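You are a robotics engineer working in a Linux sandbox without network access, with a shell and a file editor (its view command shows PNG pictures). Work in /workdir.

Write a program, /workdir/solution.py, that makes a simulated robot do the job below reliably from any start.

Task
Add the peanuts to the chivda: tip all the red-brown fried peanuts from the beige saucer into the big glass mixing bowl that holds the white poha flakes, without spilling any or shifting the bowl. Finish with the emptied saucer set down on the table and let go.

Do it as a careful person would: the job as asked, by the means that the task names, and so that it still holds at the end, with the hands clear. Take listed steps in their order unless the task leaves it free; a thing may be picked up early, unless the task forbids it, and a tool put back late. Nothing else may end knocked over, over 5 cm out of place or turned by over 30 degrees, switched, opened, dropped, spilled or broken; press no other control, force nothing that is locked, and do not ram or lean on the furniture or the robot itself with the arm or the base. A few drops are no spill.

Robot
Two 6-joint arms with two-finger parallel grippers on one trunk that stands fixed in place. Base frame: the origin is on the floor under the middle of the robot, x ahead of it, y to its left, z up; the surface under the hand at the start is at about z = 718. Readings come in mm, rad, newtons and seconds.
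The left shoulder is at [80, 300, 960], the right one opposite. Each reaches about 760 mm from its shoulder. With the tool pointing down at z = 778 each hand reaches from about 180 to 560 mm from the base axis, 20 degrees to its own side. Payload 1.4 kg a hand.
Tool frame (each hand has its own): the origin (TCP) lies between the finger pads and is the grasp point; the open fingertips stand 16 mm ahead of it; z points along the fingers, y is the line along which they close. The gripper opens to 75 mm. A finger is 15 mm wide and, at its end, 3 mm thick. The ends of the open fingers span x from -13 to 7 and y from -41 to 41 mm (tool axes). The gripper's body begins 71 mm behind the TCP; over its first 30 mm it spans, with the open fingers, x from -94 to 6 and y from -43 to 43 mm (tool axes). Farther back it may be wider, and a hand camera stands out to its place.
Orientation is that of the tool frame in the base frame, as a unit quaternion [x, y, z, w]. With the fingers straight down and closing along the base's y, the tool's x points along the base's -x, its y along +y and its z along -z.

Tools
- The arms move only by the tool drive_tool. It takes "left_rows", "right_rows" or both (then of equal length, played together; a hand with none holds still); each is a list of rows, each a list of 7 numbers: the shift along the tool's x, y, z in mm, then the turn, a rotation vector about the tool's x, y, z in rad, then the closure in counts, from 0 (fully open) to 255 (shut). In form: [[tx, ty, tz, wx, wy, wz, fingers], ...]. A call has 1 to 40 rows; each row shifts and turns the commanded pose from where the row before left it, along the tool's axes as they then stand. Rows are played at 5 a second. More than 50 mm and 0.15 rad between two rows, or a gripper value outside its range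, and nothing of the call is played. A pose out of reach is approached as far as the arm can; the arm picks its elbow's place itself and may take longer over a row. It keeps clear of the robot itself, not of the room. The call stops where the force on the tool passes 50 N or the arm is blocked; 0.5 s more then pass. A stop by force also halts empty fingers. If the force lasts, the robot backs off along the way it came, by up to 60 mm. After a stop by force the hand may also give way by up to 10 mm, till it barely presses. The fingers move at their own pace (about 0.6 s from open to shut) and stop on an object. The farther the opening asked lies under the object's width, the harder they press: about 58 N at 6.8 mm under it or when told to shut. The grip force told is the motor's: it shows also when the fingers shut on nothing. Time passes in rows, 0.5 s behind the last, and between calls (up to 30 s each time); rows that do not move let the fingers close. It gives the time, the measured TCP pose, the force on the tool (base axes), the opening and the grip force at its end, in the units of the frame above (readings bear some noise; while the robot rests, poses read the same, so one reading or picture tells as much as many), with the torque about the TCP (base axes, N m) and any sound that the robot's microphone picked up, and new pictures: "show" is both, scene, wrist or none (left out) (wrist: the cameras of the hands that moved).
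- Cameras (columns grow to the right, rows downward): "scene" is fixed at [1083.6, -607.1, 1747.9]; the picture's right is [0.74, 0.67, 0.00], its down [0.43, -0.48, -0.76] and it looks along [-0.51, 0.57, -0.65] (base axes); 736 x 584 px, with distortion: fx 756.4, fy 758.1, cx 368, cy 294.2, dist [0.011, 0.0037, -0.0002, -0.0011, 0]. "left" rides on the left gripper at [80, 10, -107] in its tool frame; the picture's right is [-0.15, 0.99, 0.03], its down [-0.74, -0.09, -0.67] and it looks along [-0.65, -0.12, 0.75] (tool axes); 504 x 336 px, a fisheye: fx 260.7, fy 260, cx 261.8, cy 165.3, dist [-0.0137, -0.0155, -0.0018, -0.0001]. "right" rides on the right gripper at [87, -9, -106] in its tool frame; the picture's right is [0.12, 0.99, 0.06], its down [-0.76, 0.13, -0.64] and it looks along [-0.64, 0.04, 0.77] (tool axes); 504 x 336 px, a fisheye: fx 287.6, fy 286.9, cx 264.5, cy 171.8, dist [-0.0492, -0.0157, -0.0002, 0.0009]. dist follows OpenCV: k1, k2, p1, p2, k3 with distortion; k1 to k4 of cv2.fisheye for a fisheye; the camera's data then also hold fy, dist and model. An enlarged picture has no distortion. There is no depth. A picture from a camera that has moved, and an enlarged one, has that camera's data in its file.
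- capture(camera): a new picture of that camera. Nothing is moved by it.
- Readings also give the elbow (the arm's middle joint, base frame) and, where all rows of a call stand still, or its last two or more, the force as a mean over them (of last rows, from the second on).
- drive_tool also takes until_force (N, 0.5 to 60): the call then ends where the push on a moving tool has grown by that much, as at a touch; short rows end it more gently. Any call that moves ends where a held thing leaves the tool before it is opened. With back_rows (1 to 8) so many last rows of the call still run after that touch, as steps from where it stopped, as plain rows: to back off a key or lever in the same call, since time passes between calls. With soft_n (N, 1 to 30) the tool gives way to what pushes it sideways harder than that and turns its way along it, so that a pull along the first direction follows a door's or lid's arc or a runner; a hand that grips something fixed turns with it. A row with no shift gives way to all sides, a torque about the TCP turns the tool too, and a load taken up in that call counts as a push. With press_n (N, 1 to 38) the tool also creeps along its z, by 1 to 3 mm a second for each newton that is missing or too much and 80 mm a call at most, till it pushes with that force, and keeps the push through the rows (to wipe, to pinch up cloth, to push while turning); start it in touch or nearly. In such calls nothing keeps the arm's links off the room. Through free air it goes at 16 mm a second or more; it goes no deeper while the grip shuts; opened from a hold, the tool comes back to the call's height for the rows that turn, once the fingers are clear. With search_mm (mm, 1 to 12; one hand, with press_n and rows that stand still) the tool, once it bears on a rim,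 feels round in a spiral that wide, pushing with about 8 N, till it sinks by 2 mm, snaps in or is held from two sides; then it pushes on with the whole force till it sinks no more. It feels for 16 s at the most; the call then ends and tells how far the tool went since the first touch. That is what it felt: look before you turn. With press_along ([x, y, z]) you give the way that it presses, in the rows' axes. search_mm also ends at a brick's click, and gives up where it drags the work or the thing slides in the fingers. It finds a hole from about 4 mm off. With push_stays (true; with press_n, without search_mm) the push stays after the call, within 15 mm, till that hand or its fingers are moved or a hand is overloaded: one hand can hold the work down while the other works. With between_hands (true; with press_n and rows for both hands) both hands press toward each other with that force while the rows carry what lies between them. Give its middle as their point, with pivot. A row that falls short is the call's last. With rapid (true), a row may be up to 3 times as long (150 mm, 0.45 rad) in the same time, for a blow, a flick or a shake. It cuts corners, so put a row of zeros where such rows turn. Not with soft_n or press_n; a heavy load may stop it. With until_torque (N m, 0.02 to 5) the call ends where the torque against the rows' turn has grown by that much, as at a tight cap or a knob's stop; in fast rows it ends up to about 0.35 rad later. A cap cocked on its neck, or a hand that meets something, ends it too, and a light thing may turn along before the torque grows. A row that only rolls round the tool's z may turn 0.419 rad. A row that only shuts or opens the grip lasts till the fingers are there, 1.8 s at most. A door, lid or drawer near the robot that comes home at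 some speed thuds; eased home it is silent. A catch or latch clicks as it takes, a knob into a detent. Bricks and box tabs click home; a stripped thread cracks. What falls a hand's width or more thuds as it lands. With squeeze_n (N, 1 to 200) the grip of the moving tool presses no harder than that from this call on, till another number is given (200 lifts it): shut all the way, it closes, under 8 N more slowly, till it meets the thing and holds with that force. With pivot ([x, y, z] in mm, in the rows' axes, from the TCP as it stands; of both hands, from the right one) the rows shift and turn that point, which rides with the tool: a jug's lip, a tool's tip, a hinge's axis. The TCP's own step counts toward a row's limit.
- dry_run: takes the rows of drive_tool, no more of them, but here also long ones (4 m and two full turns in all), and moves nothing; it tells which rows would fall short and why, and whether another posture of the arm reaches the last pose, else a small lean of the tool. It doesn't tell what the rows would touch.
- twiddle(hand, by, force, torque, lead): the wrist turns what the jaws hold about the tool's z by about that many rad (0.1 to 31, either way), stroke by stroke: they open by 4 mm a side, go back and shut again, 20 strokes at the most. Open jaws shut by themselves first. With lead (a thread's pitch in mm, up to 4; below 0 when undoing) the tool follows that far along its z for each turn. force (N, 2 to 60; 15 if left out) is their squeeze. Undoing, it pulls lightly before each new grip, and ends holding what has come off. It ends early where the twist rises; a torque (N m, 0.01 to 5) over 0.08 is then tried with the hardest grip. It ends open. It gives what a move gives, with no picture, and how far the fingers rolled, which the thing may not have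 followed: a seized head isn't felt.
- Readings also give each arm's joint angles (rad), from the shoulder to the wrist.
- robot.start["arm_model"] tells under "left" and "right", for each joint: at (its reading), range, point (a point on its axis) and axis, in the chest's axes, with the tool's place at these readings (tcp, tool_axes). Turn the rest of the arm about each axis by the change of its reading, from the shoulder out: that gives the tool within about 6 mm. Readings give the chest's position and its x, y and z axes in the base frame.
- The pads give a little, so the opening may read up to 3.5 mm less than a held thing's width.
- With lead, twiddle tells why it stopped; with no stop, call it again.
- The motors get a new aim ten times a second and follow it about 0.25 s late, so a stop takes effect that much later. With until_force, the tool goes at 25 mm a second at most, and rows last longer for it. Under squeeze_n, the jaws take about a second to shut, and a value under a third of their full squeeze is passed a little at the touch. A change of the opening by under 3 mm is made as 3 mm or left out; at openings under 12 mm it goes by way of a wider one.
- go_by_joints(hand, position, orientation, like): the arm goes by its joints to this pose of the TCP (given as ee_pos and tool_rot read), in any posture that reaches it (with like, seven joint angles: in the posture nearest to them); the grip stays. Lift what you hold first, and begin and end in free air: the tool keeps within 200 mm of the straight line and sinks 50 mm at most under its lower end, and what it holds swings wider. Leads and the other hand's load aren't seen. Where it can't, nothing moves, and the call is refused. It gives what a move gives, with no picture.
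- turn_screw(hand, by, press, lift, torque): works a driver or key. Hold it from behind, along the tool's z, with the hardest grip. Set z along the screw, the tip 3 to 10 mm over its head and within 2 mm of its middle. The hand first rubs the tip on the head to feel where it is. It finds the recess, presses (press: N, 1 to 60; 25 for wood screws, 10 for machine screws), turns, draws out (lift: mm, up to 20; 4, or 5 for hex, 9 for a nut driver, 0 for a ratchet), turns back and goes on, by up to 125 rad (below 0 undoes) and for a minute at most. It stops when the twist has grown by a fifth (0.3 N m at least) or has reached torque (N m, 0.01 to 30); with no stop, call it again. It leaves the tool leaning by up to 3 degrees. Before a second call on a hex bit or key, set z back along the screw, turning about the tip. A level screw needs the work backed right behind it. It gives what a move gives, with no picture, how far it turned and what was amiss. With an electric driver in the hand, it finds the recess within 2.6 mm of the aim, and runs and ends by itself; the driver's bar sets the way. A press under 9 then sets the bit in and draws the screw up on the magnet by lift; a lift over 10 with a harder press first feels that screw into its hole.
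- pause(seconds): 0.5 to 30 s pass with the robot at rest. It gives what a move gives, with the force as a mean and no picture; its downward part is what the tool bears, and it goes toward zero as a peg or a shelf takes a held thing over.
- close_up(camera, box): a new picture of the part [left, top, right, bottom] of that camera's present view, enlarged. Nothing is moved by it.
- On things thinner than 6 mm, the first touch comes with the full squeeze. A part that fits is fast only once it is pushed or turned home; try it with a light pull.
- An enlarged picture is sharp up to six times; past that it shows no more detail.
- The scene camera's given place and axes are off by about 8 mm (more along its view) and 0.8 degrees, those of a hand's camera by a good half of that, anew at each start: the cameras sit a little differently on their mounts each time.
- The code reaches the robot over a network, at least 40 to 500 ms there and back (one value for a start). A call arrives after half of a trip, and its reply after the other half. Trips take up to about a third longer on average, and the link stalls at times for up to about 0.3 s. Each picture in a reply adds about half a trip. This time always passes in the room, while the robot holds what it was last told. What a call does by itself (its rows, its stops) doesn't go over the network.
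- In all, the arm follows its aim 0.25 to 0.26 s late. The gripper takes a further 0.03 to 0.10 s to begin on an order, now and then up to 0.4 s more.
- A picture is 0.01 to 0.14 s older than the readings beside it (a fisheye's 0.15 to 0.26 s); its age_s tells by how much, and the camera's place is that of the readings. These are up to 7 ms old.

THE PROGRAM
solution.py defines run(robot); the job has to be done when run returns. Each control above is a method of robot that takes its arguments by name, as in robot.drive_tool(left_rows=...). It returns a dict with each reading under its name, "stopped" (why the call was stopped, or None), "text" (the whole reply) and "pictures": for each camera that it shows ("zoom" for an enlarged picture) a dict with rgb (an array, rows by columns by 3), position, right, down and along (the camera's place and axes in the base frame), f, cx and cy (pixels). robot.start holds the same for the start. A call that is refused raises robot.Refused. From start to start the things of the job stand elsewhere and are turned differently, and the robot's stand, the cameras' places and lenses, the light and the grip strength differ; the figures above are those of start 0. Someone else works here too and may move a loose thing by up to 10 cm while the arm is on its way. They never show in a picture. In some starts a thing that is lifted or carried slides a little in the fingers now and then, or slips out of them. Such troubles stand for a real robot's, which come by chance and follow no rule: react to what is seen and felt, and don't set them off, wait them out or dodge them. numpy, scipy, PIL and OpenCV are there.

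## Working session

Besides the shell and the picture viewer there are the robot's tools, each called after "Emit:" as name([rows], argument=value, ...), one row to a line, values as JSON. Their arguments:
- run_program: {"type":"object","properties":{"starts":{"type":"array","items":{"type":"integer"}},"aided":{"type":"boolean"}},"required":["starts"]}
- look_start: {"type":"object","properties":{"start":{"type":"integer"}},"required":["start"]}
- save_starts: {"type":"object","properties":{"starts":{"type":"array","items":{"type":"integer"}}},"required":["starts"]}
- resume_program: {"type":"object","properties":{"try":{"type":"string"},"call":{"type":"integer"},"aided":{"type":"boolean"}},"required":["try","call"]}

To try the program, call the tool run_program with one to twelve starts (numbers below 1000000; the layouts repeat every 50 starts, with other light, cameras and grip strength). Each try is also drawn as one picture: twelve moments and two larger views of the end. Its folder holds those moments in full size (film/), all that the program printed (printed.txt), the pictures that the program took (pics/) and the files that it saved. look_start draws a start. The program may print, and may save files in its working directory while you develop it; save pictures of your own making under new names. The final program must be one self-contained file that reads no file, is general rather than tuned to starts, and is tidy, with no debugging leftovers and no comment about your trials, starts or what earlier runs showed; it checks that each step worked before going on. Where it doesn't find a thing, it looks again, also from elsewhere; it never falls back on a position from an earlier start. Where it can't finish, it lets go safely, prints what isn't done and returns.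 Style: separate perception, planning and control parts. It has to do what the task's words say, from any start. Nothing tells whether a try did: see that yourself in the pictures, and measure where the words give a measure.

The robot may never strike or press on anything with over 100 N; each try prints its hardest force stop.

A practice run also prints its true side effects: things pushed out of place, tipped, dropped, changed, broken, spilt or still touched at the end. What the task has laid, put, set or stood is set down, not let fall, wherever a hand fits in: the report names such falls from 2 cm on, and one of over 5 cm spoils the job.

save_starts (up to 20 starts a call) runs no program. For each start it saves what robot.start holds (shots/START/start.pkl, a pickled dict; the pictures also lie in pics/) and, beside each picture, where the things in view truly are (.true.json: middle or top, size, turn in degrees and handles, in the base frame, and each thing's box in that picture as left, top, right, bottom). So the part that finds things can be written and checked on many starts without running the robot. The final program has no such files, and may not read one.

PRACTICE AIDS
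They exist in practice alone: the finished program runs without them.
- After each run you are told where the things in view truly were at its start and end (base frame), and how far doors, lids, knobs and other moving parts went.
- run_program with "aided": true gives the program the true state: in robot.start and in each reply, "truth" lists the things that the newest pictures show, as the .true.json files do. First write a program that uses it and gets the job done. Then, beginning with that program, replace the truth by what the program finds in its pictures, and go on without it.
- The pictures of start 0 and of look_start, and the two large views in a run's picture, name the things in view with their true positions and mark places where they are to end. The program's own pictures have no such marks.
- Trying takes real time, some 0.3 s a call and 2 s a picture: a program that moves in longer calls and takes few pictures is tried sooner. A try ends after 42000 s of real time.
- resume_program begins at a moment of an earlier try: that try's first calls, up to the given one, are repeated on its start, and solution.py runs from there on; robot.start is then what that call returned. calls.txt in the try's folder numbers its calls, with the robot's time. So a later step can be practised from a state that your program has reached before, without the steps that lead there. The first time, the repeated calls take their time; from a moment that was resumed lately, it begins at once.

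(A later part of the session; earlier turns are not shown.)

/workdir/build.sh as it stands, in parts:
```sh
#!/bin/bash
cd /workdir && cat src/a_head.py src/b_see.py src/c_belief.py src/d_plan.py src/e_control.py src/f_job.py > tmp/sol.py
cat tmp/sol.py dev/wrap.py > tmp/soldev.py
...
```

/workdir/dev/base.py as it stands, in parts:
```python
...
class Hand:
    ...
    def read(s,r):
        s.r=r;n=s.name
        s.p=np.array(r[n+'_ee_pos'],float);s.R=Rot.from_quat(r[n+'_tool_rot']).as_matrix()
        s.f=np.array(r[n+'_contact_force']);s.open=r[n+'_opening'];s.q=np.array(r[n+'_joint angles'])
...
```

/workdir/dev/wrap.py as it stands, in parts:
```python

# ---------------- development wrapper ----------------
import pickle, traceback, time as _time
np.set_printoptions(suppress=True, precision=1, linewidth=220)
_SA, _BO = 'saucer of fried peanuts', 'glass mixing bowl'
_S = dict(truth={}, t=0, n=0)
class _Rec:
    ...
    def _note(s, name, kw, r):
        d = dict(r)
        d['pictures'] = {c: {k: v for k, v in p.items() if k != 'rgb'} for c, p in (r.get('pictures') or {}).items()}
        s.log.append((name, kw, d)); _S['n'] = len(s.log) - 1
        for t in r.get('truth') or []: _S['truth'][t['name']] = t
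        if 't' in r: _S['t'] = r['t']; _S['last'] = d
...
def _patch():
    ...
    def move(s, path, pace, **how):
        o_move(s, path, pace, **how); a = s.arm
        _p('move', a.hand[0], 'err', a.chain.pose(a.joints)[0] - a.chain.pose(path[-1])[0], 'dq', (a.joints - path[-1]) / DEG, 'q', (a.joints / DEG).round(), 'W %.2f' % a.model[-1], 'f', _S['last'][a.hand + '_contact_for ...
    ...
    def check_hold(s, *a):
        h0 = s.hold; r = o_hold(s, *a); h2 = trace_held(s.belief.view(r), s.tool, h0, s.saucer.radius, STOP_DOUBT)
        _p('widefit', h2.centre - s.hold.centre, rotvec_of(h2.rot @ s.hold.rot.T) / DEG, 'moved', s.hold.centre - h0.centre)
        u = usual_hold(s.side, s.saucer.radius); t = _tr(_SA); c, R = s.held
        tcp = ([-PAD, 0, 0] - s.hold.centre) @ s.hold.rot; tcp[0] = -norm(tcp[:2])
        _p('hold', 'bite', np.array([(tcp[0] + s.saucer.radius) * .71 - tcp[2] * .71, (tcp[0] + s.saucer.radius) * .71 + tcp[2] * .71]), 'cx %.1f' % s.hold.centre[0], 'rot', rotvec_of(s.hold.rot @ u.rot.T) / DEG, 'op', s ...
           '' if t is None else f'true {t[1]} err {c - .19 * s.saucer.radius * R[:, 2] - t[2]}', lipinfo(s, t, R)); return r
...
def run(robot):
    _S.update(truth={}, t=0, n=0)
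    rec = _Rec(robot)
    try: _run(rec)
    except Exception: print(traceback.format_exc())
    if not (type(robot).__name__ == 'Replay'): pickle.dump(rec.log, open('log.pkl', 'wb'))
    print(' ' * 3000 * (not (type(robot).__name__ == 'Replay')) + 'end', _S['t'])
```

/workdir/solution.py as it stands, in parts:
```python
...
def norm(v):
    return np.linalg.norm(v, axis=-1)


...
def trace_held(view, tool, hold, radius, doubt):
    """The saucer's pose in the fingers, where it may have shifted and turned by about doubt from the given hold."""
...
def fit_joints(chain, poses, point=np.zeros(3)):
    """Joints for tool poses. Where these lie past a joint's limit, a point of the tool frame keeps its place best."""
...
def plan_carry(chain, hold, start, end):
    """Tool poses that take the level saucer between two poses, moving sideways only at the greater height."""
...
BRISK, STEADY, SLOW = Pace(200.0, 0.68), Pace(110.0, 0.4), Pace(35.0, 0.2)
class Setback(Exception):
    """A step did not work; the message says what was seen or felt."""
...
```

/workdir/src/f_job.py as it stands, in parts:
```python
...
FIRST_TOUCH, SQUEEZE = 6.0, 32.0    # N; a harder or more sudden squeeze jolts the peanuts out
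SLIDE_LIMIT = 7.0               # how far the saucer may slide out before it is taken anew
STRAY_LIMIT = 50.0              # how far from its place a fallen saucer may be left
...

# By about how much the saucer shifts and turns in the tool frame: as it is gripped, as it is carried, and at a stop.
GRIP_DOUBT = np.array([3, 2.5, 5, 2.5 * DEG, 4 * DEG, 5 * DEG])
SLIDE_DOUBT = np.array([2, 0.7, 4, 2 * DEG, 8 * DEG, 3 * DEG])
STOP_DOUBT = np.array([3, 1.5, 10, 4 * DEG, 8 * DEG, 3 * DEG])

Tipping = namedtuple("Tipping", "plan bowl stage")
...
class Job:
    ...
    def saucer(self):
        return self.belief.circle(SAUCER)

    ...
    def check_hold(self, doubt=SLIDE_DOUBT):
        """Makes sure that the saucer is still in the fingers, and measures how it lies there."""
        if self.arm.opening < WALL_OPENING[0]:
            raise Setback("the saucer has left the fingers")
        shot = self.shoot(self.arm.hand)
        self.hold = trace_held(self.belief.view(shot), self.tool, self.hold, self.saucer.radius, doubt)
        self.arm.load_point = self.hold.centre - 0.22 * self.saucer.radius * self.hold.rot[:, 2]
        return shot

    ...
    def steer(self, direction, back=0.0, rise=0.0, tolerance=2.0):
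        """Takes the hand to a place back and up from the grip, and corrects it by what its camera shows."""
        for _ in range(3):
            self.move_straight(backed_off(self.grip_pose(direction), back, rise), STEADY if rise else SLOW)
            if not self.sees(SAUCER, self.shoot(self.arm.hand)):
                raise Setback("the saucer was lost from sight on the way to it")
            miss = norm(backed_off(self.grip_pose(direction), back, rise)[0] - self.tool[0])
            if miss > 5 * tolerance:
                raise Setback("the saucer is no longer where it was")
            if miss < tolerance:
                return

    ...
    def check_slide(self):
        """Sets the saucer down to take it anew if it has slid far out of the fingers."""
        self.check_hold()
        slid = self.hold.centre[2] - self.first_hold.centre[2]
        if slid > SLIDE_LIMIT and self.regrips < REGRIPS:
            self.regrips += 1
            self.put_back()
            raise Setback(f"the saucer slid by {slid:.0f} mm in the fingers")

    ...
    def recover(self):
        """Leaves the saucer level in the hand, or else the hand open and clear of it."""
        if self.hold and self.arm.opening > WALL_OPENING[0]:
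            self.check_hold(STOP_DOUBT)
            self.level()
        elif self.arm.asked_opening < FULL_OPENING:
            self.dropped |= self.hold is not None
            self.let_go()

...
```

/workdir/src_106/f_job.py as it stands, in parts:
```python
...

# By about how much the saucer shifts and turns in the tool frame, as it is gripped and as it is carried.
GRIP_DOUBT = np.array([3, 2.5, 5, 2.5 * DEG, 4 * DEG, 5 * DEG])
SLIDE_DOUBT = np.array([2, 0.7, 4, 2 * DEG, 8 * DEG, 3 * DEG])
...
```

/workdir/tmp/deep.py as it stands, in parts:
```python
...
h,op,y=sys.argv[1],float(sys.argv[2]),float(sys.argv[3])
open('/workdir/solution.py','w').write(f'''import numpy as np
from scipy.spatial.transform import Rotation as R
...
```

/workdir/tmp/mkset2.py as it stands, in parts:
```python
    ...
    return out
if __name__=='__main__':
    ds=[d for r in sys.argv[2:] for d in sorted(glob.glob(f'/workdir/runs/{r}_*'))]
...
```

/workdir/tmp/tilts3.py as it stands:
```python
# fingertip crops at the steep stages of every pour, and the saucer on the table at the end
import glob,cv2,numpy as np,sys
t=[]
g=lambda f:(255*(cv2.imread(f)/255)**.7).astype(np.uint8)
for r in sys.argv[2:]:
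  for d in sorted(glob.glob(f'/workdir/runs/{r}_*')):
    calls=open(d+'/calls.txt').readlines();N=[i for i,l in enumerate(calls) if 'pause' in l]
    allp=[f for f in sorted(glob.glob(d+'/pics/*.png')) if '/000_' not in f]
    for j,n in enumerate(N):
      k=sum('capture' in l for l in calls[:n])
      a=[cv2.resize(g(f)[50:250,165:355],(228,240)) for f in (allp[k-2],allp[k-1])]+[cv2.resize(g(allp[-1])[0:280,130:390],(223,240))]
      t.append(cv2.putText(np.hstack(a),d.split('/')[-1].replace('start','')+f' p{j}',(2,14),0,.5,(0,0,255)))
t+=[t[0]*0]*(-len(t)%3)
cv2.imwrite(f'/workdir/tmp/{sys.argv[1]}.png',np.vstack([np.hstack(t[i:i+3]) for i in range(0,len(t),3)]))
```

```bash
cd /workdir && grep -v "move" runs/107_start372/printed.txt | cut -c1-220 | sed -n 14,80p; for s in 354 371 368; do echo $s; grep "widefit\|Setback\|peanut" runs/107_start$s/printed.txt | cut -c1-110; done
```

```text
[ 17  32.0] sees saucer left True [ 338.8 -153.5  764.5] r 68.5 [-9.2 -4.5 -8.5] (0.84 1.00 d0 s1.1) (0.84 1.00 d60 s0.4)
[ 19  33.8] sees saucer left True [ 338.7 -153.7  764. ] r 68.6 [-9.3 -4.7 -9. ] (0.84 1.00 d0 s0.4) (0.84 1.00 d60 s0.1)
[ 20  36.2] grip 0.0 4.1 6.9
[ 21  37.8] grip 0.0 3.9 30.7
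[ 21  37.8] seat 3.9 step 0.0 off -0.3
[ 22  39.1] grip 8.5 7.7 0.1
[ 23  40.7] stroke out -1.9 along 7.3
[ 24  42.5] grip 0.0 5.1 7.8
[ 25  43.5] grip 0.0 4.8 30.9
[ 26  43.5] hold bite [7.3 0.1] cx -7.5 rot [ 2.4  1.7 -1.7] op 4.8 tilt 3.1 true 3 err [-10.1  -3.9  -6.3] 
[ 29  49.0] hold bite [4.5 0.2] cx -6.9 rot [ 2.6  1.1 -1.2] op 4.7 tilt 0.7 true 1 err [-8.4 -6.9 -4.6] 
[ 29  49.0] == line_up left -1 zero [ 0.6  0.5  0.9  3.   0.9 -0.6] cam [ 3.4  3.2 -1.9] F [-1.1  0.2  0.8 -1.6  0.3  0.1]
[ 31  58.2] hold bite [-2.8  0.1] cx -6.1 rot [ 1.3  0.2 -0.2] op 3.4 tilt 2.0 true 8 err [-8.9 10.  14.3] lip [45. 19. 39.] gap 15 hand 27
[ 31  58.2] sees bowl left True [683.8 141.3 850.4] r 81.2 [-3.2  3.3 -1.6] (0.36 0.91 d0 s4.6) (0.36 0.91 d60 s0.2) (0.48 0.92 d0 s2022.8) (0.48 0.92 d60 s52.8)
[ 33  61.7] hold bite [-8.6 -0.8] cx -1.2 rot [-4.5 -0.7  0.7] op 3.4 tilt 23.8 true 21 err [-4.   1.8  6.6] lip [10. 14. 15.] gap 12 hand 46
[ 33  61.7] sees bowl left True [683.5 141.1 850.4] r 81.1 [-3.5  3.1 -1.6] (0.37 1.00 d0 s0.9) (0.37 1.00 d60 s0.6)
[ 35  65.3] hold bite [-18.1  -1.9] cx -0.9 rot [-4.9  1.2 -1.4] op 3.4 tilt 37.5 true 37 err [3.1 4.6 0.1] lip [-8.  2. 20.] gap 25 hand 72
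[ 35  65.3] sees bowl left True [683.3 141.3 850.6] r 81.1 [-3.7  3.3 -1.4] (0.42 0.98 d0 s1.0) (0.42 0.98 d60 s0.5)
[ 37  67.5] hold bite [-18.1  -1.9] cx -0.9 rot [-4.9  1.2 -1.4] op 3.4 tilt 39.5 true 38 err [ 1.4  1.8 -0.2] lip [-9. -5. 28.] gap 32 hand 81
[ 39  72.8] hold bite [-18.6  -1.4] cx 2.1 rot [-2.5  3.  -3.5] op 3.3 tilt 57.2 true 56 err [ 2.7 -0.7  1. ] lip [-11.  -9.  22.] gap 37 hand 92
[ 41  77.8] hold bite [-17.6  -0.6] cx 0.6 rot [-0.2  3.5 -4. ] op 3.3 tilt 73.5 true 73 err [ 1.7 -1.4  1.1] lip [-8. -8. 14.] gap 37 hand 96
[ 43  82.7] hold bite [-22.1  -0.6] cx 1.5 rot [ 2.3  3.6 -4.3] op 3.2 tilt 88.5 true 88 err [ 4.2 -3.7 -1.4] lip [-9. -7.  9.] gap 36 hand 111
[ 45  87.7] hold bite [-20.9  -0.5] cx 1.4 rot [ 3.   4.2 -5. ] op 3.2 tilt 103.9 true 103 err [ 2.5 -3.9 -0. ] lip [-4. -7. 11.] gap 38 hand 118
[ 45  87.7] peanut area 48
[ 47  92.4] hold bite [-23.6   0.8] cx 3.8 rot [ 4.2  6.1 -6.9] op 3.2 tilt 117.7 true 117 err [ 3.6 -5.4 -2.2] lip [ -3. -13.  18.] gap 39 hand 120
[ 47  92.4] peanut area 73
[ 49 101.2] == level left -1 zero [ 0.4  0.6  0.4  3.2  1.  -0.7] cam [ 3.6  3.1 -1.7] F [-0.5  4.1  2.8  0.9  0.3  1. ]
[ 51 110.0] hold bite [-25.7  -0.4] cx 4.4 rot [-1.4  7.4 -7.4] op 3.2 tilt 5.8 true 8 err [ 7.1  4.5 -6.5] 
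[ 51 110.0] peanut area 40
[ 51 110.0] == put_back left -1 zero [ 0.4  0.6  0.4  3.2  1.  -0.7] cam [ 3.6  3.1 -1.7] F [-0.5  2.4  2.7  2.5  0.9  0.2]
[ 51 110.0] == level left -1 zero [ 0.4  0.6  0.4  3.2  1.  -0.7] cam [ 3.6  3.1 -1.7] F [-0.5  2.4  2.7  2.5  0.9  0.2]
[ 53 118.8] hold bite [-25.7  -0.4] cx 4.4 rot [-1.4  7.4 -7.4] op 3.2 tilt 0.2 true 2 err [ -0.7 -14.3  -6.3] 
[ 55 124.6] == let_go left -1 zero [ 0.4  0.6  0.4  3.2  1.  -0.7] cam [ 3.6  3.1 -1.7] F [-0.4  3.9  2.8  2.4  2.   1.6]
[ 56 125.9] grip 15.0 15.2 0.1
[ 59 133.7] grip 75.0 74.7 0.1
[ 59 133.7] == check_result left -1 zero [ 0.4  0.6  0.4  3.2  1.  -0.7] cam [ 3.6  3.1 -1.7] F [-0.5  1.3 -1.2 -0.5  1.2  1.6]
[ 61 138.2] sees saucer left True [ 330.6 -142.6  766.8] r 67.8 [-8.4 -2.6 -6.2] (1.00 1.00 d0 s0.2) (1.00 1.00 d60 s0.1)
[ 61 138.2] peanut area 49
Done: the saucer was tipped out over the bowl and stands empty on the table.
                                                                                                                                                                                                                            
354
[ 48  70.6] widefit [-0.1  0.   0.2] [ 0.2 -0.1  0.1] moved [-1.5 -1.3 -0.9]
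[ 51  76.1] widefit [0. 0. 0.] [0. 0. 0.] moved [0. 0. 0.]
[ 53  84.6] widefit [-0.8 -0.9  3.3] [ 1.  -0.3  0.2] moved [-1.2  0.4  2.2]
[ 55  88.0] widefit [-0.1 -0.2  0.1] [-0.1 -0.   0. ] moved [-0.3 -0.6 -0.6]
[ 57  91.4] widefit [0. 0. 0.] [0. 0. 0.] moved [0. 0. 0.]
[ 59  93.7] widefit [0. 0. 0.] [0. 0. 0.] moved [0. 0. 0.]
[ 61  98.3] widefit [ 1.9 -1.4  2.8] [ 1.3 -1.   0.9] moved [0. 0. 0.]
[ 63 103.0] widefit [-0.8 -1.1  1.9] [ 0.6  0.7 -0.7] moved [ 2.4 -1.6 -1.7]
[ 65 107.3] widefit [-2.8 -0.1  2.7] [ 1.2 -0.  -0. ] moved [ 1.3 -0.7  2.1]
[ 67 112.2] widefit [ 0.3  0.7 -2.4] [-0.6  0.  -0. ] moved [-0.2 -0.7 -1.3]
[ 67 112.2] peanut area 95
[ 69 116.8] widefit [-0.2  0.2 -0.1] [-0.1 -0.2  0.2] moved [3.8 0.5 1.6]
[ 69 116.8] peanut area 40
[ 73 133.0] widefit [ 1.1  0.1 -0.6] [-0.3 -0.2  0.2] moved [-2.   1.4  0.6]
[ 73 133.0] peanut area 40
[ 75 141.2] widefit [0. 0. 0.] [0. 0. 0.] moved [0. 0. 0.]
[ 84 163.7] peanut area 49
371
[ 22  36.6] widefit [-0.4 -0.3  0.5] [ 0.2  0.1 -0.1] moved [ 0.1 -3.   2.7]
[ 25  41.8] widefit [0. 0. 0.] [0. 0. 0.] moved [0. 0. 0.]
[ 27  50.2] widefit [0. 0. 0.] [0. 0. 0.] moved [0. 0. 0.]
[ 29  53.3] widefit [-0.5 -0.7  2.3] [ 0.6 -0.3  0.3] moved [-1.7  0.5  1.6]
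[ 31  56.6] widefit [0. 0. 0.] [0. 0. 0.] moved [0. 0. 0.]
[ 33  58.5] widefit [-0.4 -0.1  1.1] [ 0.1 -0.4  0.4] moved [ 0.7 -0.5 -2.6]
[ 35  64.2] widefit [0. 0. 0.] [0. 0. 0.] moved [0. 0. 0.]
[ 37  69.3] widefit [0. 0. 0.] [0. 0. 0.] moved [0. 0. 0.]
[ 39  74.2] widefit [0. 0. 0.] [0. 0. 0.] moved [0. 0. 0.]
[ 41  78.9] widefit [0. 0. 0.] [0. 0. 0.] moved [0. 0. 0.]
[ 41  78.9] peanut area 95
[ 43  83.2] widefit [0. 0. 0.] [0. 0. 0.] moved [0. 0. 0.]
[ 43  83.2] peanut area 118
[ 48 100.1] widefit [ 0.4  0.2 -1. ] [-0.3 -0.   0. ] moved [-0.6 -0.5 -1.1]
[ 48 100.1] peanut area 49
[ 50 108.4] widefit [ 0.3  0.1 -0.1] [ 0.3  0.4 -0.4] moved [2.  0.7 1.8]
[ 59 128.9] peanut area 52
368
[ 26  45.3] widefit [0.1 0.2 0.1] [ 0.1  0.2 -0.2] moved [-0.2 -3.7  0.6]
[ 29  50.7] widefit [0. 0. 0.] [0. 0. 0.] moved [0. 0. 0.]
[ 31  59.2] widefit [ 2.8 -0.9 -0. ] [ 0.2  0.2 -0.2] moved [-1.1  0.4  0.9]
[ 33  62.5] widefit [ 0.2 -0.5  0.8] [-0.3 -0.1  0.1] moved [-0.8 -0.6 -0.1]
[ 35  66.2] widefit [-0.2 -0.4  0.7] [ 0.2 -0.1  0.1] moved [ 1.4 -0.3  1.5]
[ 37  68.4] widefit [ 0.  -0.4  0.8] [ 0. -0.  0.] moved [ 0.4 -0.4 -0.7]
[ 39  73.3] widefit [0.3 0.1 0.3] [-0.2 -0.5  0.4] moved [-1.2  0.   1.6]
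[ 41  77.9] widefit [ 0.4 -0.2 -0.1] [-0.2 -0.   0. ] moved [ 0.6 -0.5 -1.2]
[ 43  82.2] widefit [0. 0. 0.] [0. 0. 0.] moved [0. 0. 0.]
[ 45  86.9] widefit [0. 0. 0.] [0. 0. 0.] moved [0. 0. 0.]
[ 45  86.9] peanut area 24
[ 47  91.5] widefit [0. 0. 0.] [0. 0. 0.] moved [0. 0. 0.]
[ 47  91.5] peanut area 25
[ 51 106.9] widefit [ 2.4  0.2 -1.2] [-0.6  0.4 -0.4] moved [0. 0. 0.]
[ 51 106.9] peanut area 53
[ 53 115.3] widefit [0. 0. 0.] [0. 0. 0.] moved [0. 0. 0.]
[ 62 136.0] peanut area 61
```

```bash
cd /workdir && grep "widefit\| 2[5-9] .*move\| 3[0-4] .*move" runs/107_start372/printed.txt | cut -c1-200; python3 - <<'E'
import cv2,numpy as np,glob
g=lambda f:(255*(cv2.imread(f)/255)**.7).astype(np.uint8)
def pic(d,call):
    calls=open(d+'/calls.txt').readlines()
    allp=[f for f in sorted(glob.glob(d+'/pics/*.png')) if '/000_' not in f]
    f=allp[sum('capture' in l for l in calls[:call])-1]
    return cv2.putText(cv2.resize(g(f),(504,336)),f'{d[-3:]} call {call}',(2,14),0,.5,(0,0,255))
d='runs/107_start372'
a=[pic(d,c) for c in (26,29,31,33)]
F=sorted(glob.glob(d+'/film/*'));print(F)
b=[cv2.resize(g(f),(504,400)) for f in F[4:8]]
cv2.imwrite('tmp/m3.png',np.vstack([np.hstack(a),np.hstack(b)]))
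E
```

```text
[ 26  43.5] widefit [ 0.2 -0.1  0.4] [ 0.5  0.  -0. ] moved [-1.5 -3.7 -2. ]
[ 27  46.9] move l err [ 1.2 -0.5 -1.2] dq [-0.1  0.2 -0.2 -0.1 -0.4 -0. ] q [-45.  43. 116. -23.  23. -64.] W 2.40 f [1.7, -1.3, -4.1] op 4.7
[ 28  49.0] move l err [ 0.8  1.9 -3.6] dq [ 0.2  0.4 -0.1  0.3 -0.2  0. ] q [-46.  40. 116. -18.  20. -63.] W 2.83 f [3.6, -1.7, -5.2] op 4.7
[ 29  49.0] widefit [-0.3 -0.5  1.5] [ 0.5 -0.3  0.3] moved [ 0.6 -0.2  2.6]
[ 30  58.2] move l err [-0.9  0.9  1.9] dq [ 0.1 -0.4  0.2  0.1 -0.1  0.2] q [ -6.  35.  88.  10.   4. -82.] W 2.86 f [-4.6, 0.2, -2.4] op 3.4
[ 31  58.2] widefit [ 2.4 -1.1  7.5] [ 2.1 -2.9  2.6] moved [0.7 0.6 8.4]
[ 32  61.7] move l err [-0.3  0.5 -4.1] dq [ 0.1  0.5 -0.1  0.2  0.   0.2] q [ -9.  32.  86.  19. -11. -72.] W 2.99 f [-0.5, 1.4, -4.3] op 3.4
[ 33  61.7] widefit [-0.7 -2.  13.6] [ 0.5  1.9 -2. ] moved [5.  5.5 9.9]
[ 34  65.3] move l err [-0.3  1.  -1.4] dq [ 0.1  0.1  0.1 -0.   0.   0.1] q [-10.  30.  88.  12. -17. -52.] W 3.01 f [3.4, -0.9, -2.9] op 3.4
[ 35  65.3] widefit [-0.6 -0.7  1.8] [ 0.5 -0.3  0.3] moved [ 0.2 -0.   9.7]
[ 37  67.5] widefit [0. 0. 0.] [0. 0. 0.] moved [0. 0. 0.]
[ 39  72.8] widefit [-0.5  0.4  0.7] [ 1.1  0.2 -0.3] moved [ 3.1 -2.6 -2. ]
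[ 41  77.8] widefit [-0.6 -0.1  0.6] [ 0.8  0.2 -0.3] moved [-1.5 -1.9 -2.8]
[ 43  82.7] widefit [ 0.1  0.6 -0.7] [ 0.1 -0.2  0.2] moved [ 0.9 -3.   2.2]
[ 45  87.7] widefit [-2.1 -1.   5.8] [ 0.8 -1.6  1.3] moved [-0.1 -0.8 -1.9]
[ 47  92.4] widefit [ 0.4  0.8 -2.3] [-0.1  0.3 -0.2] moved [ 2.4 -0.6  1.1]
[ 51 110.0] widefit [ 0.5  0.3 -1.8] [-1.1  0.1  0.2] moved [0.5 5.6 7. ]
[ 53 118.8] widefit [0. 0. 0.] [0. 0. 0.] moved [0. 0. 0.]
['runs/107_start372/film/00_0s.png', 'runs/107_start372/film/01_6s.png', 'runs/107_start372/film/02_14s.png', 'runs/107_start372/film/03_27s.png', 'runs/107_start372/film/04_39s.png', 'runs/107_start372/film/05_58s.png', 'runs/107_start372/film/06_65s.png', 'runs/107_start372/film/07_78s.png', 'runs/107_start372/film/08_99s.png', 'runs/107_start372/film/09_119s.png', 'runs/107_start372/film/10_134s.png', 'runs/107_start372/film/11_144s.png']
```

View /workdir/tmp/m3.png

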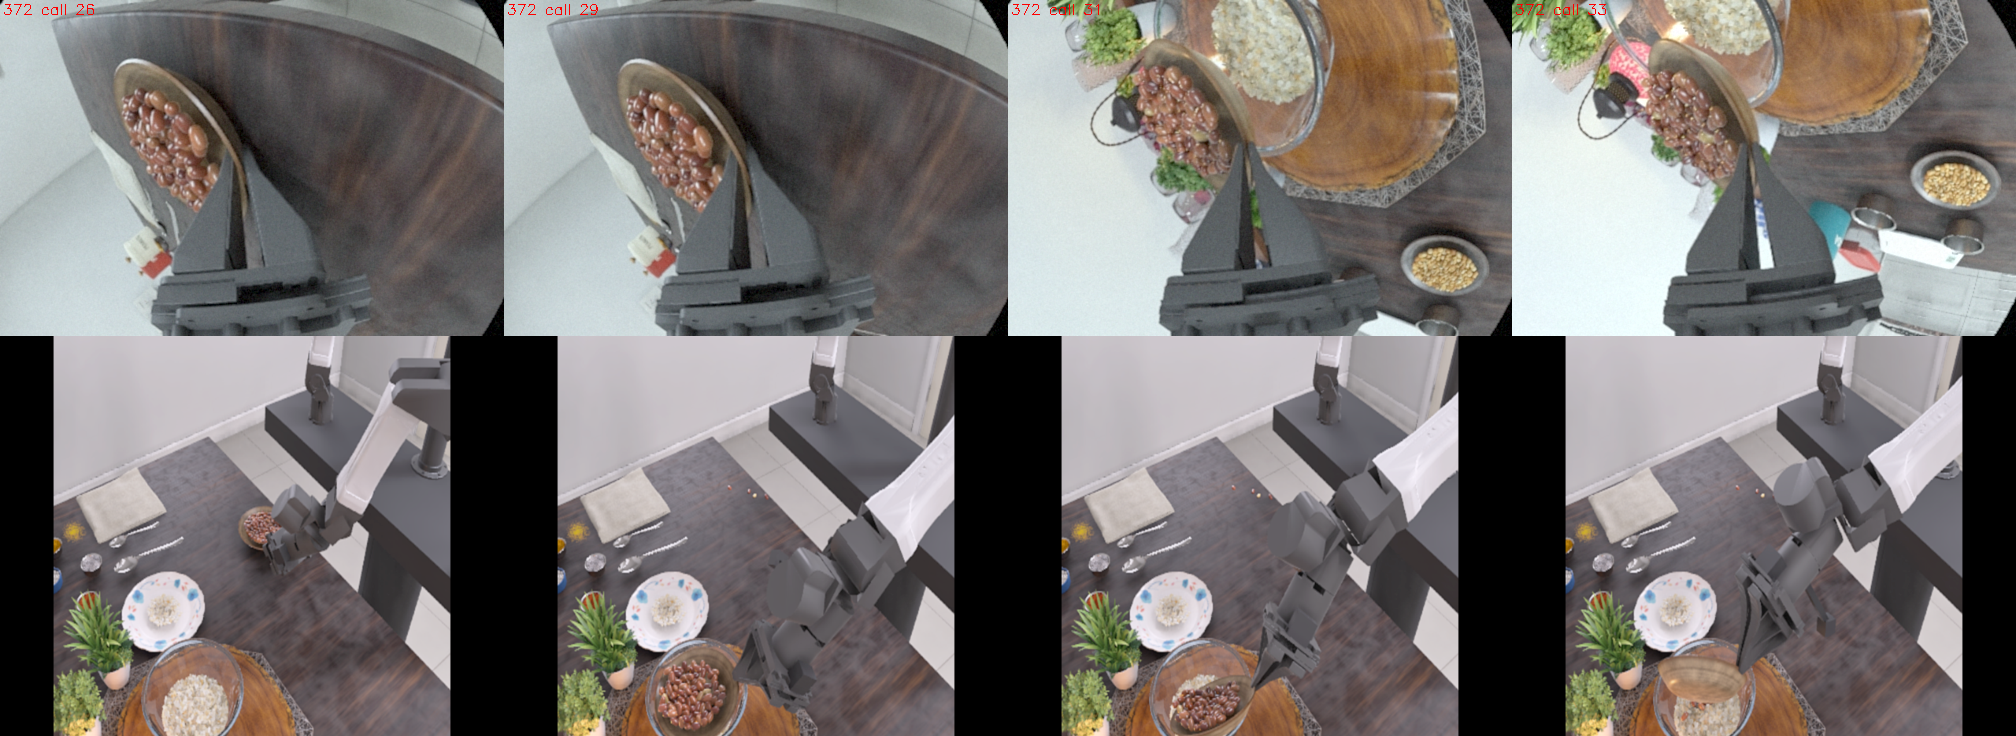

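```bash
cd /workdir && tail -12 dev/wrap.py; ls dev runs/107_start372 runs/100_start354; cat > tmp/replay_hold.py <<'E'
import sys,glob,pickle,numpy as np,cv2,importlib.util,io,contextlib
np.set_printoptions(suppress=True,precision=1,linewidth=200)
def load(d):
    src=open(d+'/solution.py').read().split('# ---------------- development wrapper')[0]
    g={'__name__':'sol'};exec(compile(src,'sol','exec'),g);return g
class End(BaseException):pass
def replay(d):
    g=load(d);log=pickle.load(open(glob.glob(d+'/**/*.pkl',recursive=True)[0],'rb'))
    allp=[f for f in sorted(glob.glob(d+'/pics/*.png')) if '/000_' not in f]
    class R:
        Refused=type('Refused',(Exception,),{});start=log[0][2];n=0;k=0
        def __getattr__(s,name):
            def call(**kw):
                R.n+=1
                if R.n>=len(log) or log[R.n][0]!=name: raise End
                r=log[R.n][2]
                if name=='capture':
                    for c,p in r['pictures'].items(): p['rgb']=cv2.imread(allp[R.k])[...,::-1]
                    R.k+=1
                return r
            return call
    out=[];o=g['trace_held']
    def th(view,tool,hold,radius,doubt):
        t=[x for x in log[R.n][2].get('truth') or [] if x['name'].startswith('saucer of fried')]
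        out.append((R.n,view,tool,hold,radius,doubt,t[0] if t else None));return o(view,tool,hold,radius,doubt)
    g['trace_held']=th
    try: g['run'](R())
    except End: pass
    g['trace_held']=o
    return g,out
if __name__=='__main__':
  for d in sys.argv[1:]:
    g,out=replay('runs/'+d);print(d)
    DEG=np.pi/180;W=np.array([3, 1.5, 10, 4 * DEG, 8 * DEG, 3 * DEG])
    for n,view,tool,hold,radius,doubt,t in out[:5]:
        for name,db in (('narrow',doubt),('wide',W)):
            h=hold;s=''
            for i in range(4):
                h=g['trace_held'](view,tool,h,radius,doubt if i==0 else db);Rm=tool[1]@h.rot
                s+=f' {h.centre-hold.centre} t{np.arccos(Rm[2,2])/DEG:.0f}'
            print(n,name,s,'true tilt',t and t.get('tilt'),'err',t and tool[0]+tool[1]@h.centre-.19*radius*Rm[:,2]-t['centre'])
E
python3 tmp/replay_hold.py 107_start372 100_start354
```

```text
                _p('==', name, s.arm.hand, s.side, 'zero', s.belief.x[s.belief.at[s.arm.hand, 'zero']] / DEG, 'cam', s.belief.x[s.belief.at[s.arm.hand, 'camera']][:3], 'F', s.arm.model[:6] / DEG * 10); return o(s, *a)
            return f
        if hasattr(Job, name): setattr(Job, name, mk(getattr(Job, name), name))
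_patch()
_run = run
def run(robot):
    _S.update(truth={}, t=0, n=0)
    rec = _Rec(robot)
    try: _run(rec)
    except Exception: print(traceback.format_exc())
    if not (type(robot).__name__ == 'Replay'): pickle.dump(rec.log, open('log.pkl', 'wb'))
    print(' ' * 3000 * (not (type(robot).__name__ == 'Replay')) + 'end', _S['t'])
dev:
base.py
cam.py
det.py
e1.py
e2.py
e3.py
e4.py
facet.py
griptest.py
harness.py
wrap.py
wrap_old.py

runs/100_start354:
calls.txt
film
film.png
log.pkl
pics
printed.txt
solution.py

runs/107_start372:
calls.txt
film
film.png
log.pkl
pics
printed.txt
solution.py
Done: the saucer was tipped out over the bowl and stands empty on the table.
107_start372
26 narrow  [-1.5 -3.7 -2. ] t3 [-1.5 -3.7 -2. ] t3 [-1.5 -3.7 -2. ] t3 [-1.5 -3.7 -2. ] t3 true tilt 3 err [-10.1  -3.9  -6.3]
26 wide  [-1.5 -3.7 -2. ] t3 [-1.5 -3.7 -2. ] t3 [-1.5 -3.7 -2. ] t3 [-1.5 -3.7 -2. ] t3 true tilt 3 err [-10.1  -3.9  -6.3]
29 narrow  [ 0.6 -0.2  2.6] t1 [ 0.6 -0.2  2.6] t1 [ 0.6 -0.2  2.6] t1 [ 0.6 -0.2  2.6] t1 true tilt 1 err [-8.4 -6.9 -4.6]
29 wide  [ 0.6 -0.2  2.6] t1 [ 0.6 -0.2  2.6] t1 [ 0.6 -0.2  2.6] t1 [ 0.6 -0.2  2.6] t1 true tilt 1 err [-8.4 -6.9 -4.6]
31 narrow  [0.7 0.6 8.4] t2 [0.7 0.6 8.4] t2 [0.7 0.6 8.4] t2 [0.7 0.6 8.4] t2 true tilt 8 err [-8.9 10.  14.3]
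31 wide  [0.7 0.6 8.4] t2 [0.7 0.6 8.4] t2 [0.7 0.6 8.4] t2 [0.7 0.6 8.4] t2 true tilt 8 err [-8.9 10.  14.3]
33 narrow  [5.  5.5 9.9] t24 [ 5.2  5.1 18.4] t22 [ 5.2  5.1 18.4] t22 [ 5.2  5.1 18.4] t22 true tilt 21 err [1.3 1.6 0.1]
33 wide  [5.  5.5 9.9] t24 [ 5.1  5.  19. ] t21 [ 5.1  5.  19. ] t21 [ 5.1  5.  19. ] t21 true tilt 21 err [ 1.9  1.7 -0.2]
35 narrow  [ 0.2 -0.   9.7] t37 [ 0.2 -0.   9.7] t37 [ 0.2 -0.   9.7] t37 [ 0.2 -0.   9.7] t37 true tilt 37 err [3.1 4.6 0.1]
35 wide  [ 0.2 -0.   9.7] t37 [ 0.2 -0.   9.7] t37 [ 0.2 -0.   9.7] t37 [ 0.2 -0.   9.7] t37 true tilt 37 err [3.1 4.6 0.1]
Done: the saucer was tipped out over the bowl and stands empty on the table.
100_start354
40 narrow  [-1.9 -1.6 -1.5] t3 [-1.9 -1.6 -1.5] t3 [-1.9 -1.6 -1.5] t3 [-1.9 -1.6 -1.5] t3 true tilt 3 err [ -5.9 -12.9  -4.5]
40 wide  [-1.9 -1.6 -1.5] t3 [-1.9 -1.6 -1.5] t3 [-1.9 -1.6 -1.5] t3 [-1.9 -1.6 -1.5] t3 true tilt 3 err [ -5.9 -12.9  -4.5]
43 narrow  [0. 0. 0.] t2 [0. 0. 0.] t2 [0. 0. 0.] t2 [0. 0. 0.] t2 true tilt 2 err [ -4.5 -12.8  -1.5]
43 wide  [0. 0. 0.] t2 [0. 0. 0.] t2 [0. 0. 0.] t2 [0. 0. 0.] t2 true tilt 2 err [ -4.5 -12.8  -1.5]
45 narrow  [ 6.2  2.2 15.6] t3 [ 5.3  1.3 19.6] t3 [ 5.3  1.3 19.6] t3 [ 5.3  1.3 19.6] t3 true tilt 3 err [ 3.  -6.5 -5.1]
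45 wide  [ 6.2  2.2 15.6] t3 [ 4.3  0.6 22.6] t2 [ 4.3  0.6 22.6] t2 [ 4.3  0.6 22.6] t2 true tilt 3 err [ 6.  -6.5 -6.7]
47 narrow  [-0.5 -0.7  7.4] t19 [-0.5 -0.7  7.4] t19 [-0.5 -0.7  7.4] t19 [-0.5 -0.7  7.4] t19 true tilt 19 err [ 1.4 -6.1 -1.3]
47 wide  [-0.5 -0.7  7.4] t19 [-0.5 -0.7  7.4] t19 [-0.5 -0.7  7.4] t19 [-0.5 -0.7  7.4] t19 true tilt 19 err [ 1.4 -6.1 -1.3]
49 narrow  [0. 0. 0.] t40 [0. 0. 0.] t40 [0. 0. 0.] t40 [0. 0. 0.] t40 true tilt 40 err [ 0.7 -4.2 -1.1]
49 wide  [0. 0. 0.] t40 [0. 0. 0.] t40 [0. 0. 0.] t40 [0. 0. 0.] t40 true tilt 40 err [ 0.7 -4.2 -1.1]
```

```bash
cd /workdir && cp dev/wrap_old.py dev/wrap.py && python3 - <<'E'
p='src/f_job.py';s=open(p).read()
def sub(a,b):
    global s
    assert s.count(a)==1,a
    s=s.replace(a,b)
sub('''in the tool frame: as it is gripped, as it is carried, and at a stop.
''','''in the tool frame, as it is gripped and as it is carried.
''')
sub('''STOP_DOUBT = np.array([3, 1.5, 10, 4 * DEG, 8 * DEG, 3 * DEG])
''','')
sub('self.check_hold(STOP_DOUBT)','self.check_hold()')
sub('''        self.hold = trace_held(self.belief.view(shot), self.tool, self.hold, self.saucer.radius, doubt)
''','''        for _ in range(3):
            before = self.hold
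            self.hold = trace_held(self.belief.view(shot), self.tool, before, self.saucer.radius, doubt)
            if norm(self.hold.centre - before.centre) < norm(doubt[:3]):
                break
''')
open(p,'w').write(s)
E
diff src_106/f_job.py src/f_job.py; ./build.sh; cat >> solution.py <<'E'

_oc = Job.carry
def _carry(s, pose):
    if not getattr(s, '_faked', 0):
        s._faked = 1
        q = fit_joints(s.chain, plan_carry(s.chain, s.hold, s.held, pose), s.hold.centre)
        s.move(q[:4 if s.arm.hand == 'left' else 22], STEADY)
        s.first_hold = s.first_hold._replace(centre=s.first_hold.centre - [0, 0, 15])
        s.arm.sense = np.zeros(6)
        raise Setback('fake stop')
    _oc(s, pose)
Job.carry = _carry
E
```

```text
33a34
>         self.first_hold = None  # and as it was gripped
104c105,109
<         self.hold = trace_held(self.belief.view(shot), self.tool, self.hold, self.saucer.radius, doubt)
---
>         for _ in range(3):
>             before = self.hold
>             self.hold = trace_held(self.belief.view(shot), self.tool, before, self.saucer.radius, doubt)
>             if norm(self.hold.centre - before.centre) < norm(doubt[:3]):
>                 break
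273c278
<         first_hold = self.hold
---
>         self.first_hold = self.hold
275a281,283
> 
>     def check_slide(self):
>         """Sets the saucer down to take it anew if it has slid far out of the fingers."""
277c285
<         slid = self.hold.centre[2] - first_hold.centre[2]
---
>         slid = self.hold.centre[2] - self.first_hold.centre[2]
352a361
>             self.check_hold()
364a374
>             self.check_slide()
370a381
>             self.check_hold()
```

Emit:
run_program(starts=[374,379,380], aided=true)

```text
start 374: the program ran to its end; ended at 214 s after 124 calls; force stops 0; side effects: none; picture: runs/108_start374/film.png
truly, at the start (base frame, mm): saucer of fried peanuts middle [407.0, -9.0, 829.0], turned 50.0 degrees; glass mixing bowl middle [704.0, 92.0, 885.0], turned 5.0 degrees; saucer of chana dal middle [539.0, 401.0, 826.0], turned -137.0 degrees; teaspoon middle [564.0, -436.0, 821.0], turned 1.0 degrees; spoon middle [609.0, -351.0, 822.0], turned -34.0 degrees; flowered plate middle [648.0, -190.0, 826.0], turned -62.0 degrees; steel snack bowl middle [510.0, 576.0, 836.0], turned -106.0 degrees; napkin middle [600.0, -591.0, 816.0], its own corners [[493.0, -482.0, 814.0], [493.0, -489.0, 816.0], [501.0, -487.0, 817.0], [505.0, -484.0, 818.0]], 26% lying open; round wooden board middle [700.0, 100.0, 827.0], turned -90.0 degrees; steel snack bowl middle [691.0, 542.0, 836.0], turned -63.0 degrees; openwork place mat middle [723.0, 102.0, 815.0], turned -90.0 degrees; salt cup middle [777.0, -404.0, 826.0], turned -56.0 degrees; chilli cup middle [797.0, -256.0, 826.0], turned -83.0 degrees; turmeric cup middle [744.0, -511.0, 826.0], turned -141.0 degrees; artificial fir tree middle [830.0,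 268.0, 901.0], turned -90.0 degrees; artificial spider plant middle [815.0, -124.0, 915.0], turned -90.0 degrees
truly, at the end (base frame, mm): saucer of fried peanuts middle [411.0, -4.0, 829.0], turned 51.0 degrees; glass mixing bowl middle [704.0, 92.0, 885.0], turned 5.0 degrees; saucer of chana dal middle [539.0, 401.0, 826.0], turned -137.0 degrees; teaspoon middle [564.0, -436.0, 821.0], turned 1.0 degrees; spoon middle [609.0, -351.0, 822.0], turned -34.0 degrees; steel snack bowl middle [510.0, 576.0, 836.0], turned -106.0 degrees; flowered plate middle [648.0, -190.0, 826.0], turned -62.0 degrees
                                                                                                                                                                                                                                                                                                                                                                                                                                                                                                                                                                                                                                                                                                                                                                                                                                                                                                                                                                                                                                                                                                                                                                                                                                                                                                                                                                                                                                                                                                                                                                                                                                                                                                                                                                                                                                                    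                                                                                                                                                                                                                                                                                                                                                                                                                                                                                                                                                                                                                                                                                                                                      end 214.1

start 379: the program ran to its end; ended at 451 s after 250 calls; force stops 0; side effects: none; picture: runs/108_start379/film.png
truly, at the start (base frame, mm): saucer of fried peanuts middle [334.0, -132.0, 771.0], turned -130.0 degrees; glass mixing bowl middle [735.0, 18.0, 822.0], turned -168.0 degrees; spoon middle [527.0, -342.0, 765.0], turned 11.0 degrees; teaspoon middle [599.0, -405.0, 765.0], turned -13.0 degrees; saucer of chana dal middle [644.0, 347.0, 768.0], turned -101.0 degrees; flowered plate middle [650.0, -192.0, 769.0], turned -69.0 degrees; napkin middle [567.0, -540.0, 759.0], its own corners [[483.0, -434.0, 758.0], [482.0, -440.0, 759.0], [490.0, -439.0, 760.0], [493.0, -437.0, 761.0]], 26% lying open; steel snack bowl middle [612.0, 505.0, 778.0], turned -88.0 degrees; salt cup middle [738.0, -411.0, 768.0], turned -114.0 degrees; chilli cup middle [760.0, -312.0, 768.0], turned -60.0 degrees; turmeric cup middle [712.0, -488.0, 768.0], turned -67.0 degrees; kitchen scale tare button middle [639.0, 600.0, 775.0], slid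 to -0.0 (shut 0.0, open 2.0); steel snack bowl middle [761.0, 485.0, 778.0], turned -97.0 degrees; round wooden board middle [724.0, 58.0, 770.0], turned -97.0 degrees; artificial spider plant middle [804.0, -150.0, 847.0], turned -97.0 degrees; openwork place mat middle [745.0, 58.0, 758.0], turned -97.0 degrees
truly, at the end (base frame, mm): saucer of fried peanuts middle [341.0, -124.0, 771.0], turned -118.0 degrees; glass mixing bowl middle [735.0, 18.0, 822.0], turned -168.0 degrees; napkin middle [567.0, -540.0, 759.0], its own corners [[483.0, -434.0, 758.0], [482.0, -440.0, 759.0], [490.0, -439.0, 760.0], [493.0, -437.0, 761.0]], 26% lying open
truly, parts that move: kitchen scale tare button slides from 0 (shut) to 2 (open) mm: -0 at the start, -0 to -0 on the way, -0 at the end
                                                                                                                                                                                                                                                                                                                                                                                                                                                                                                                                                                                                                                                                                                                                                                                                                                                                                                                                                                                                                                                                                                                                                                                                                                                                                                                                                                                                                                                                                                                                                                                                                                                          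                                                                                                                                                                                                                                                                                                                                                                                                                                                                                                                                                                                                                                                                                                                                                                                                                                                                                                                                end 450.9

start 380: the program ran to its end; ended at 205 s after 97 calls; force stops 0; side effects: none; picture: runs/108_start380/film.png
truly, at the start (base frame, mm): saucer of fried peanuts middle [347.0, -120.0, 729.0], turned -179.0 degrees; glass mixing bowl middle [673.0, 118.0, 779.0], turned -132.0 degrees; teaspoon middle [534.0, -369.0, 723.0], turned -14.0 degrees; saucer of chana dal middle [530.0, 403.0, 726.0], turned -58.0 degrees; spoon middle [570.0, -310.0, 724.0], turned 2.0 degrees; napkin middle [533.0, -500.0, 718.0], its own corners [[443.0, -399.0, 716.0], [442.0, -405.0, 718.0], [449.0, -403.0, 719.0], [453.0, -401.0, 720.0]], 26% lying open; flowered plate middle [594.0, -146.0, 727.0], turned -65.0 degrees; steel snack bowl middle [524.0, 554.0, 736.0], turned -116.0 degrees; salt cup middle [682.0, -370.0, 727.0], turned -118.0 degrees; turmeric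 cup middle [678.0, -455.0, 727.0], turned -52.0 degrees; round wooden board middle [652.0, 109.0, 728.0], turned -93.0 degrees; openwork place mat middle [672.0, 110.0, 717.0], turned -93.0 degrees; steel snack bowl middle [679.0, 500.0, 736.0], turned -40.0 degrees; kitchen scale tare button middle [507.0, 652.0, 734.0], slid to -0.0 (shut 0.0, open 2.0); artificial fir tree middle [775.0, 252.0, 792.0], turned -93.0 degrees; artificial spider plant middle [745.0, -95.0, 809.0], turned -93.0 degrees
truly, at the end (base frame, mm): saucer of fried peanuts middle [344.0, -125.0, 729.0], turned -175.0 degrees; glass mixing bowl middle [673.0, 118.0, 779.0], turned -132.0 degrees; saucer of chana dal middle [530.0, 403.0, 726.0], turned -58.0 degrees
truly, parts that move: kitchen scale tare button slides from 0 (shut) to 2 (open) mm: -0 at the start, -0 to -0 on the way, -0 at the end
                                                                                                                                                                                                                                                                                                                                                                                                                                                                                                                                                                                                                                                                                                                                                                                                                                                                                                                                                                                                                                                                                                                                                                                                                                                                                                                                                                                                                                                                                                                                                          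                                                                                                                                                                                                                                                                                                                                                                                                                                                                                                                                                                                                                                                                                                                                                                                                                                                                                                                                                                                                                                end 204.6
```

```bash
cd /workdir && for s in 374 379 380; do echo $s; grep "Setback\|peanut\|Done\|done\|Stopping\|Trace\|seat" runs/108_start$s/printed.txt | cut -c1-130; done; python3 tmp/tilts3.py m2 108
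```

```text
374
[ 25  40.7] seat 4.1 step 0.0 off 1.9
Setback: fake stop
Setback: the saucer slid by 15 mm in the fingers
[ 62 100.8] seat 4.6 step 3.7 off 3.3
[ 68 107.1] seat 5.3 step -7.5 off 4.4
[ 76 115.8] seat 4.6 step 2.6 off -2.7
[ 82 122.2] seat 4.4 step 0.0 off -1.4
[107 165.2] peanut area 17
[109 169.5] peanut area 43
[113 184.5] peanut area 57
[123 210.0] peanut area 52
Done: the saucer was tipped out over the bowl and stands empty on the table.
379
[ 27  49.8] seat 5.2 step -7.5 off -7.3
[ 33  58.6] seat 5.2 step -8.2 off 8.4
[ 43  71.2] seat 4.2 step -2.2 off -0.8
[ 51  81.2] seat 4.5 step 0.0 off -1.4
Setback: fake stop
Setback: the saucer slid by 20 mm in the fingers
[ 90 152.2] seat 5.2 step -7.5 off 8.2
[ 98 162.9] seat 4.2 step 1.1 off -0.3
[106 173.2] seat 4.5 step -3.8 off 1.5
[116 185.2] seat 4.2 step 2.2 off -3.9
[124 195.3] seat 3.8 step 0.0 off -1.2
Setback: the left arm was stopped: stopped in row 9 (left hand): the held thing left the tool; the commanded pose is now the measu
[155 254.3] seat 4.9 step -5.6 off 4.7
[161 262.7] seat 4.2 step 1.9 off -1.3
[169 272.7] seat 4.2 step 0.0 off 1.0
Setback: the left arm was stopped: stopped in row 9 (left hand): the held thing left the tool; the commanded pose is now the measu
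[200 331.7] seat 4.9 step -5.6 off 3.8
[208 341.7] seat 3.8 step 0.0 off -1.7
[232 392.3] peanut area 50
[234 397.1] peanut area 60
[238 413.1] peanut area 42
[249 443.8] peanut area 53
Done: the saucer was tipped out over the bowl and stands empty on the table.
The saucer slipped out of the fingers on the way; peanuts may have been spilt.
380
[ 19  34.7] seat 4.0 step 0.0 off -3.3
Setback: fake stop
Setback: the saucer slid by 17 mm in the fingers
[ 56 103.2] seat 4.0 step 0.0 off -0.3
[ 80 151.6] peanut area 72
[ 82 156.1] peanut area 89
[ 86 171.4] peanut area 47
[ 96 199.1] peanut area 58
Done: the saucer was tipped out over the bowl and stands empty on the table.
```

View /workdir/tmp/m2.png

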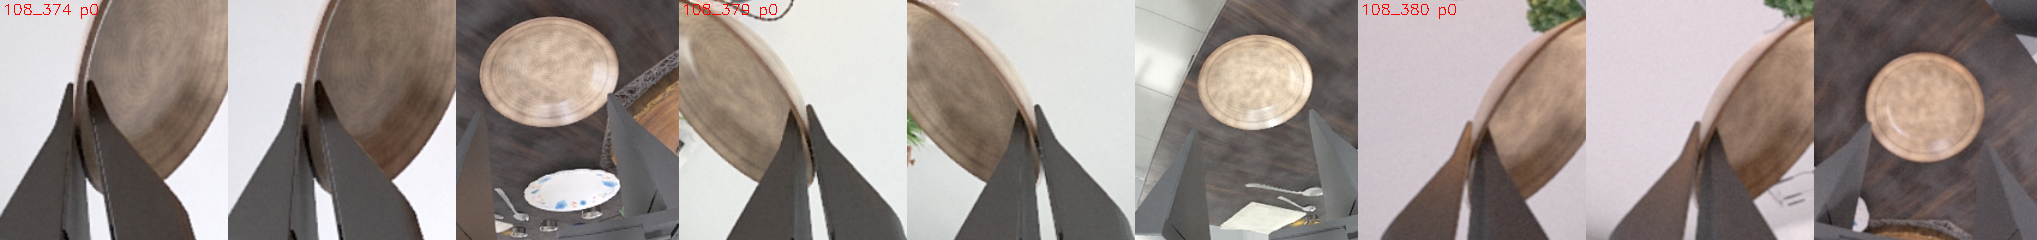

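```bash
cd /workdir && sed -i 's/^SLIDE_LIMIT = 7.0               #/SLIDE_LIMIT = 10.0              #/' src/f_job.py && grep -n "SLIDE_LIMIT =" src/f_job.py && ./build.sh final && rm -rf src_109 && cp -r src src_109 && grep -c "truth\|pickle\|_fake\|wrapper" solution.py; sed -n '/def pick_up/,/def line_up/p;/def recover/,/def give_up/p' solution.py
```

```text
10:SLIDE_LIMIT = 10.0              # how far the saucer may slide out before it is taken anew
0
    def pick_up(self):
        """Pinches the saucer's wall, takes up its weight and lifts it clear of the table."""
        direction = self.seat(self.approach())
        self.deepen()
        self.hold, centre, rot = self.planned_hold, self.saucer.centre, about(2, direction)
        if not self.emptied:
            self.home = centre, rot
        self.check_hold(GRIP_DOUBT)
        self.first_hold = self.hold
        self.move_straight(backed_off(self.tool, 0, 4), SLOW, load=1.0, free=False)
        self.move_straight(tool_pose(self.hold, centre + LIFT * UP, rot), SLOW)

    def check_slide(self):
        """Sets the saucer down to take it anew if it has slid far out of the fingers."""
        self.check_hold()
        slid = self.hold.centre[2] - self.first_hold.centre[2]
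        if slid > SLIDE_LIMIT and self.regrips < REGRIPS:
            self.regrips += 1
            self.put_back()
            raise Setback(f"the saucer slid by {slid:.0f} mm in the fingers")

    def line_up(self):
    def recover(self):
        """Leaves the saucer level in the hand, or else the hand open and clear of it."""
        if self.hold and self.arm.opening > WALL_OPENING[0]:
            self.check_hold()
            self.level()
        elif self.arm.asked_opening < FULL_OPENING:
            self.dropped |= self.hold is not None
            self.let_go()

    def attempt(self):
        """Does what is left of the job."""
        self.recover()
        if not self.emptied:
            if not self.hold:
                self.prepare()
                self.pick_up()
            self.check_slide()
            self.pour()
        if self.hold:
            self.put_back()
        self.check_result()
        if self.astray:
            self.pick_up()
            self.check_hold()
            self.put_back()
            self.check_result()
        self.park()

    def give_up(self):
```

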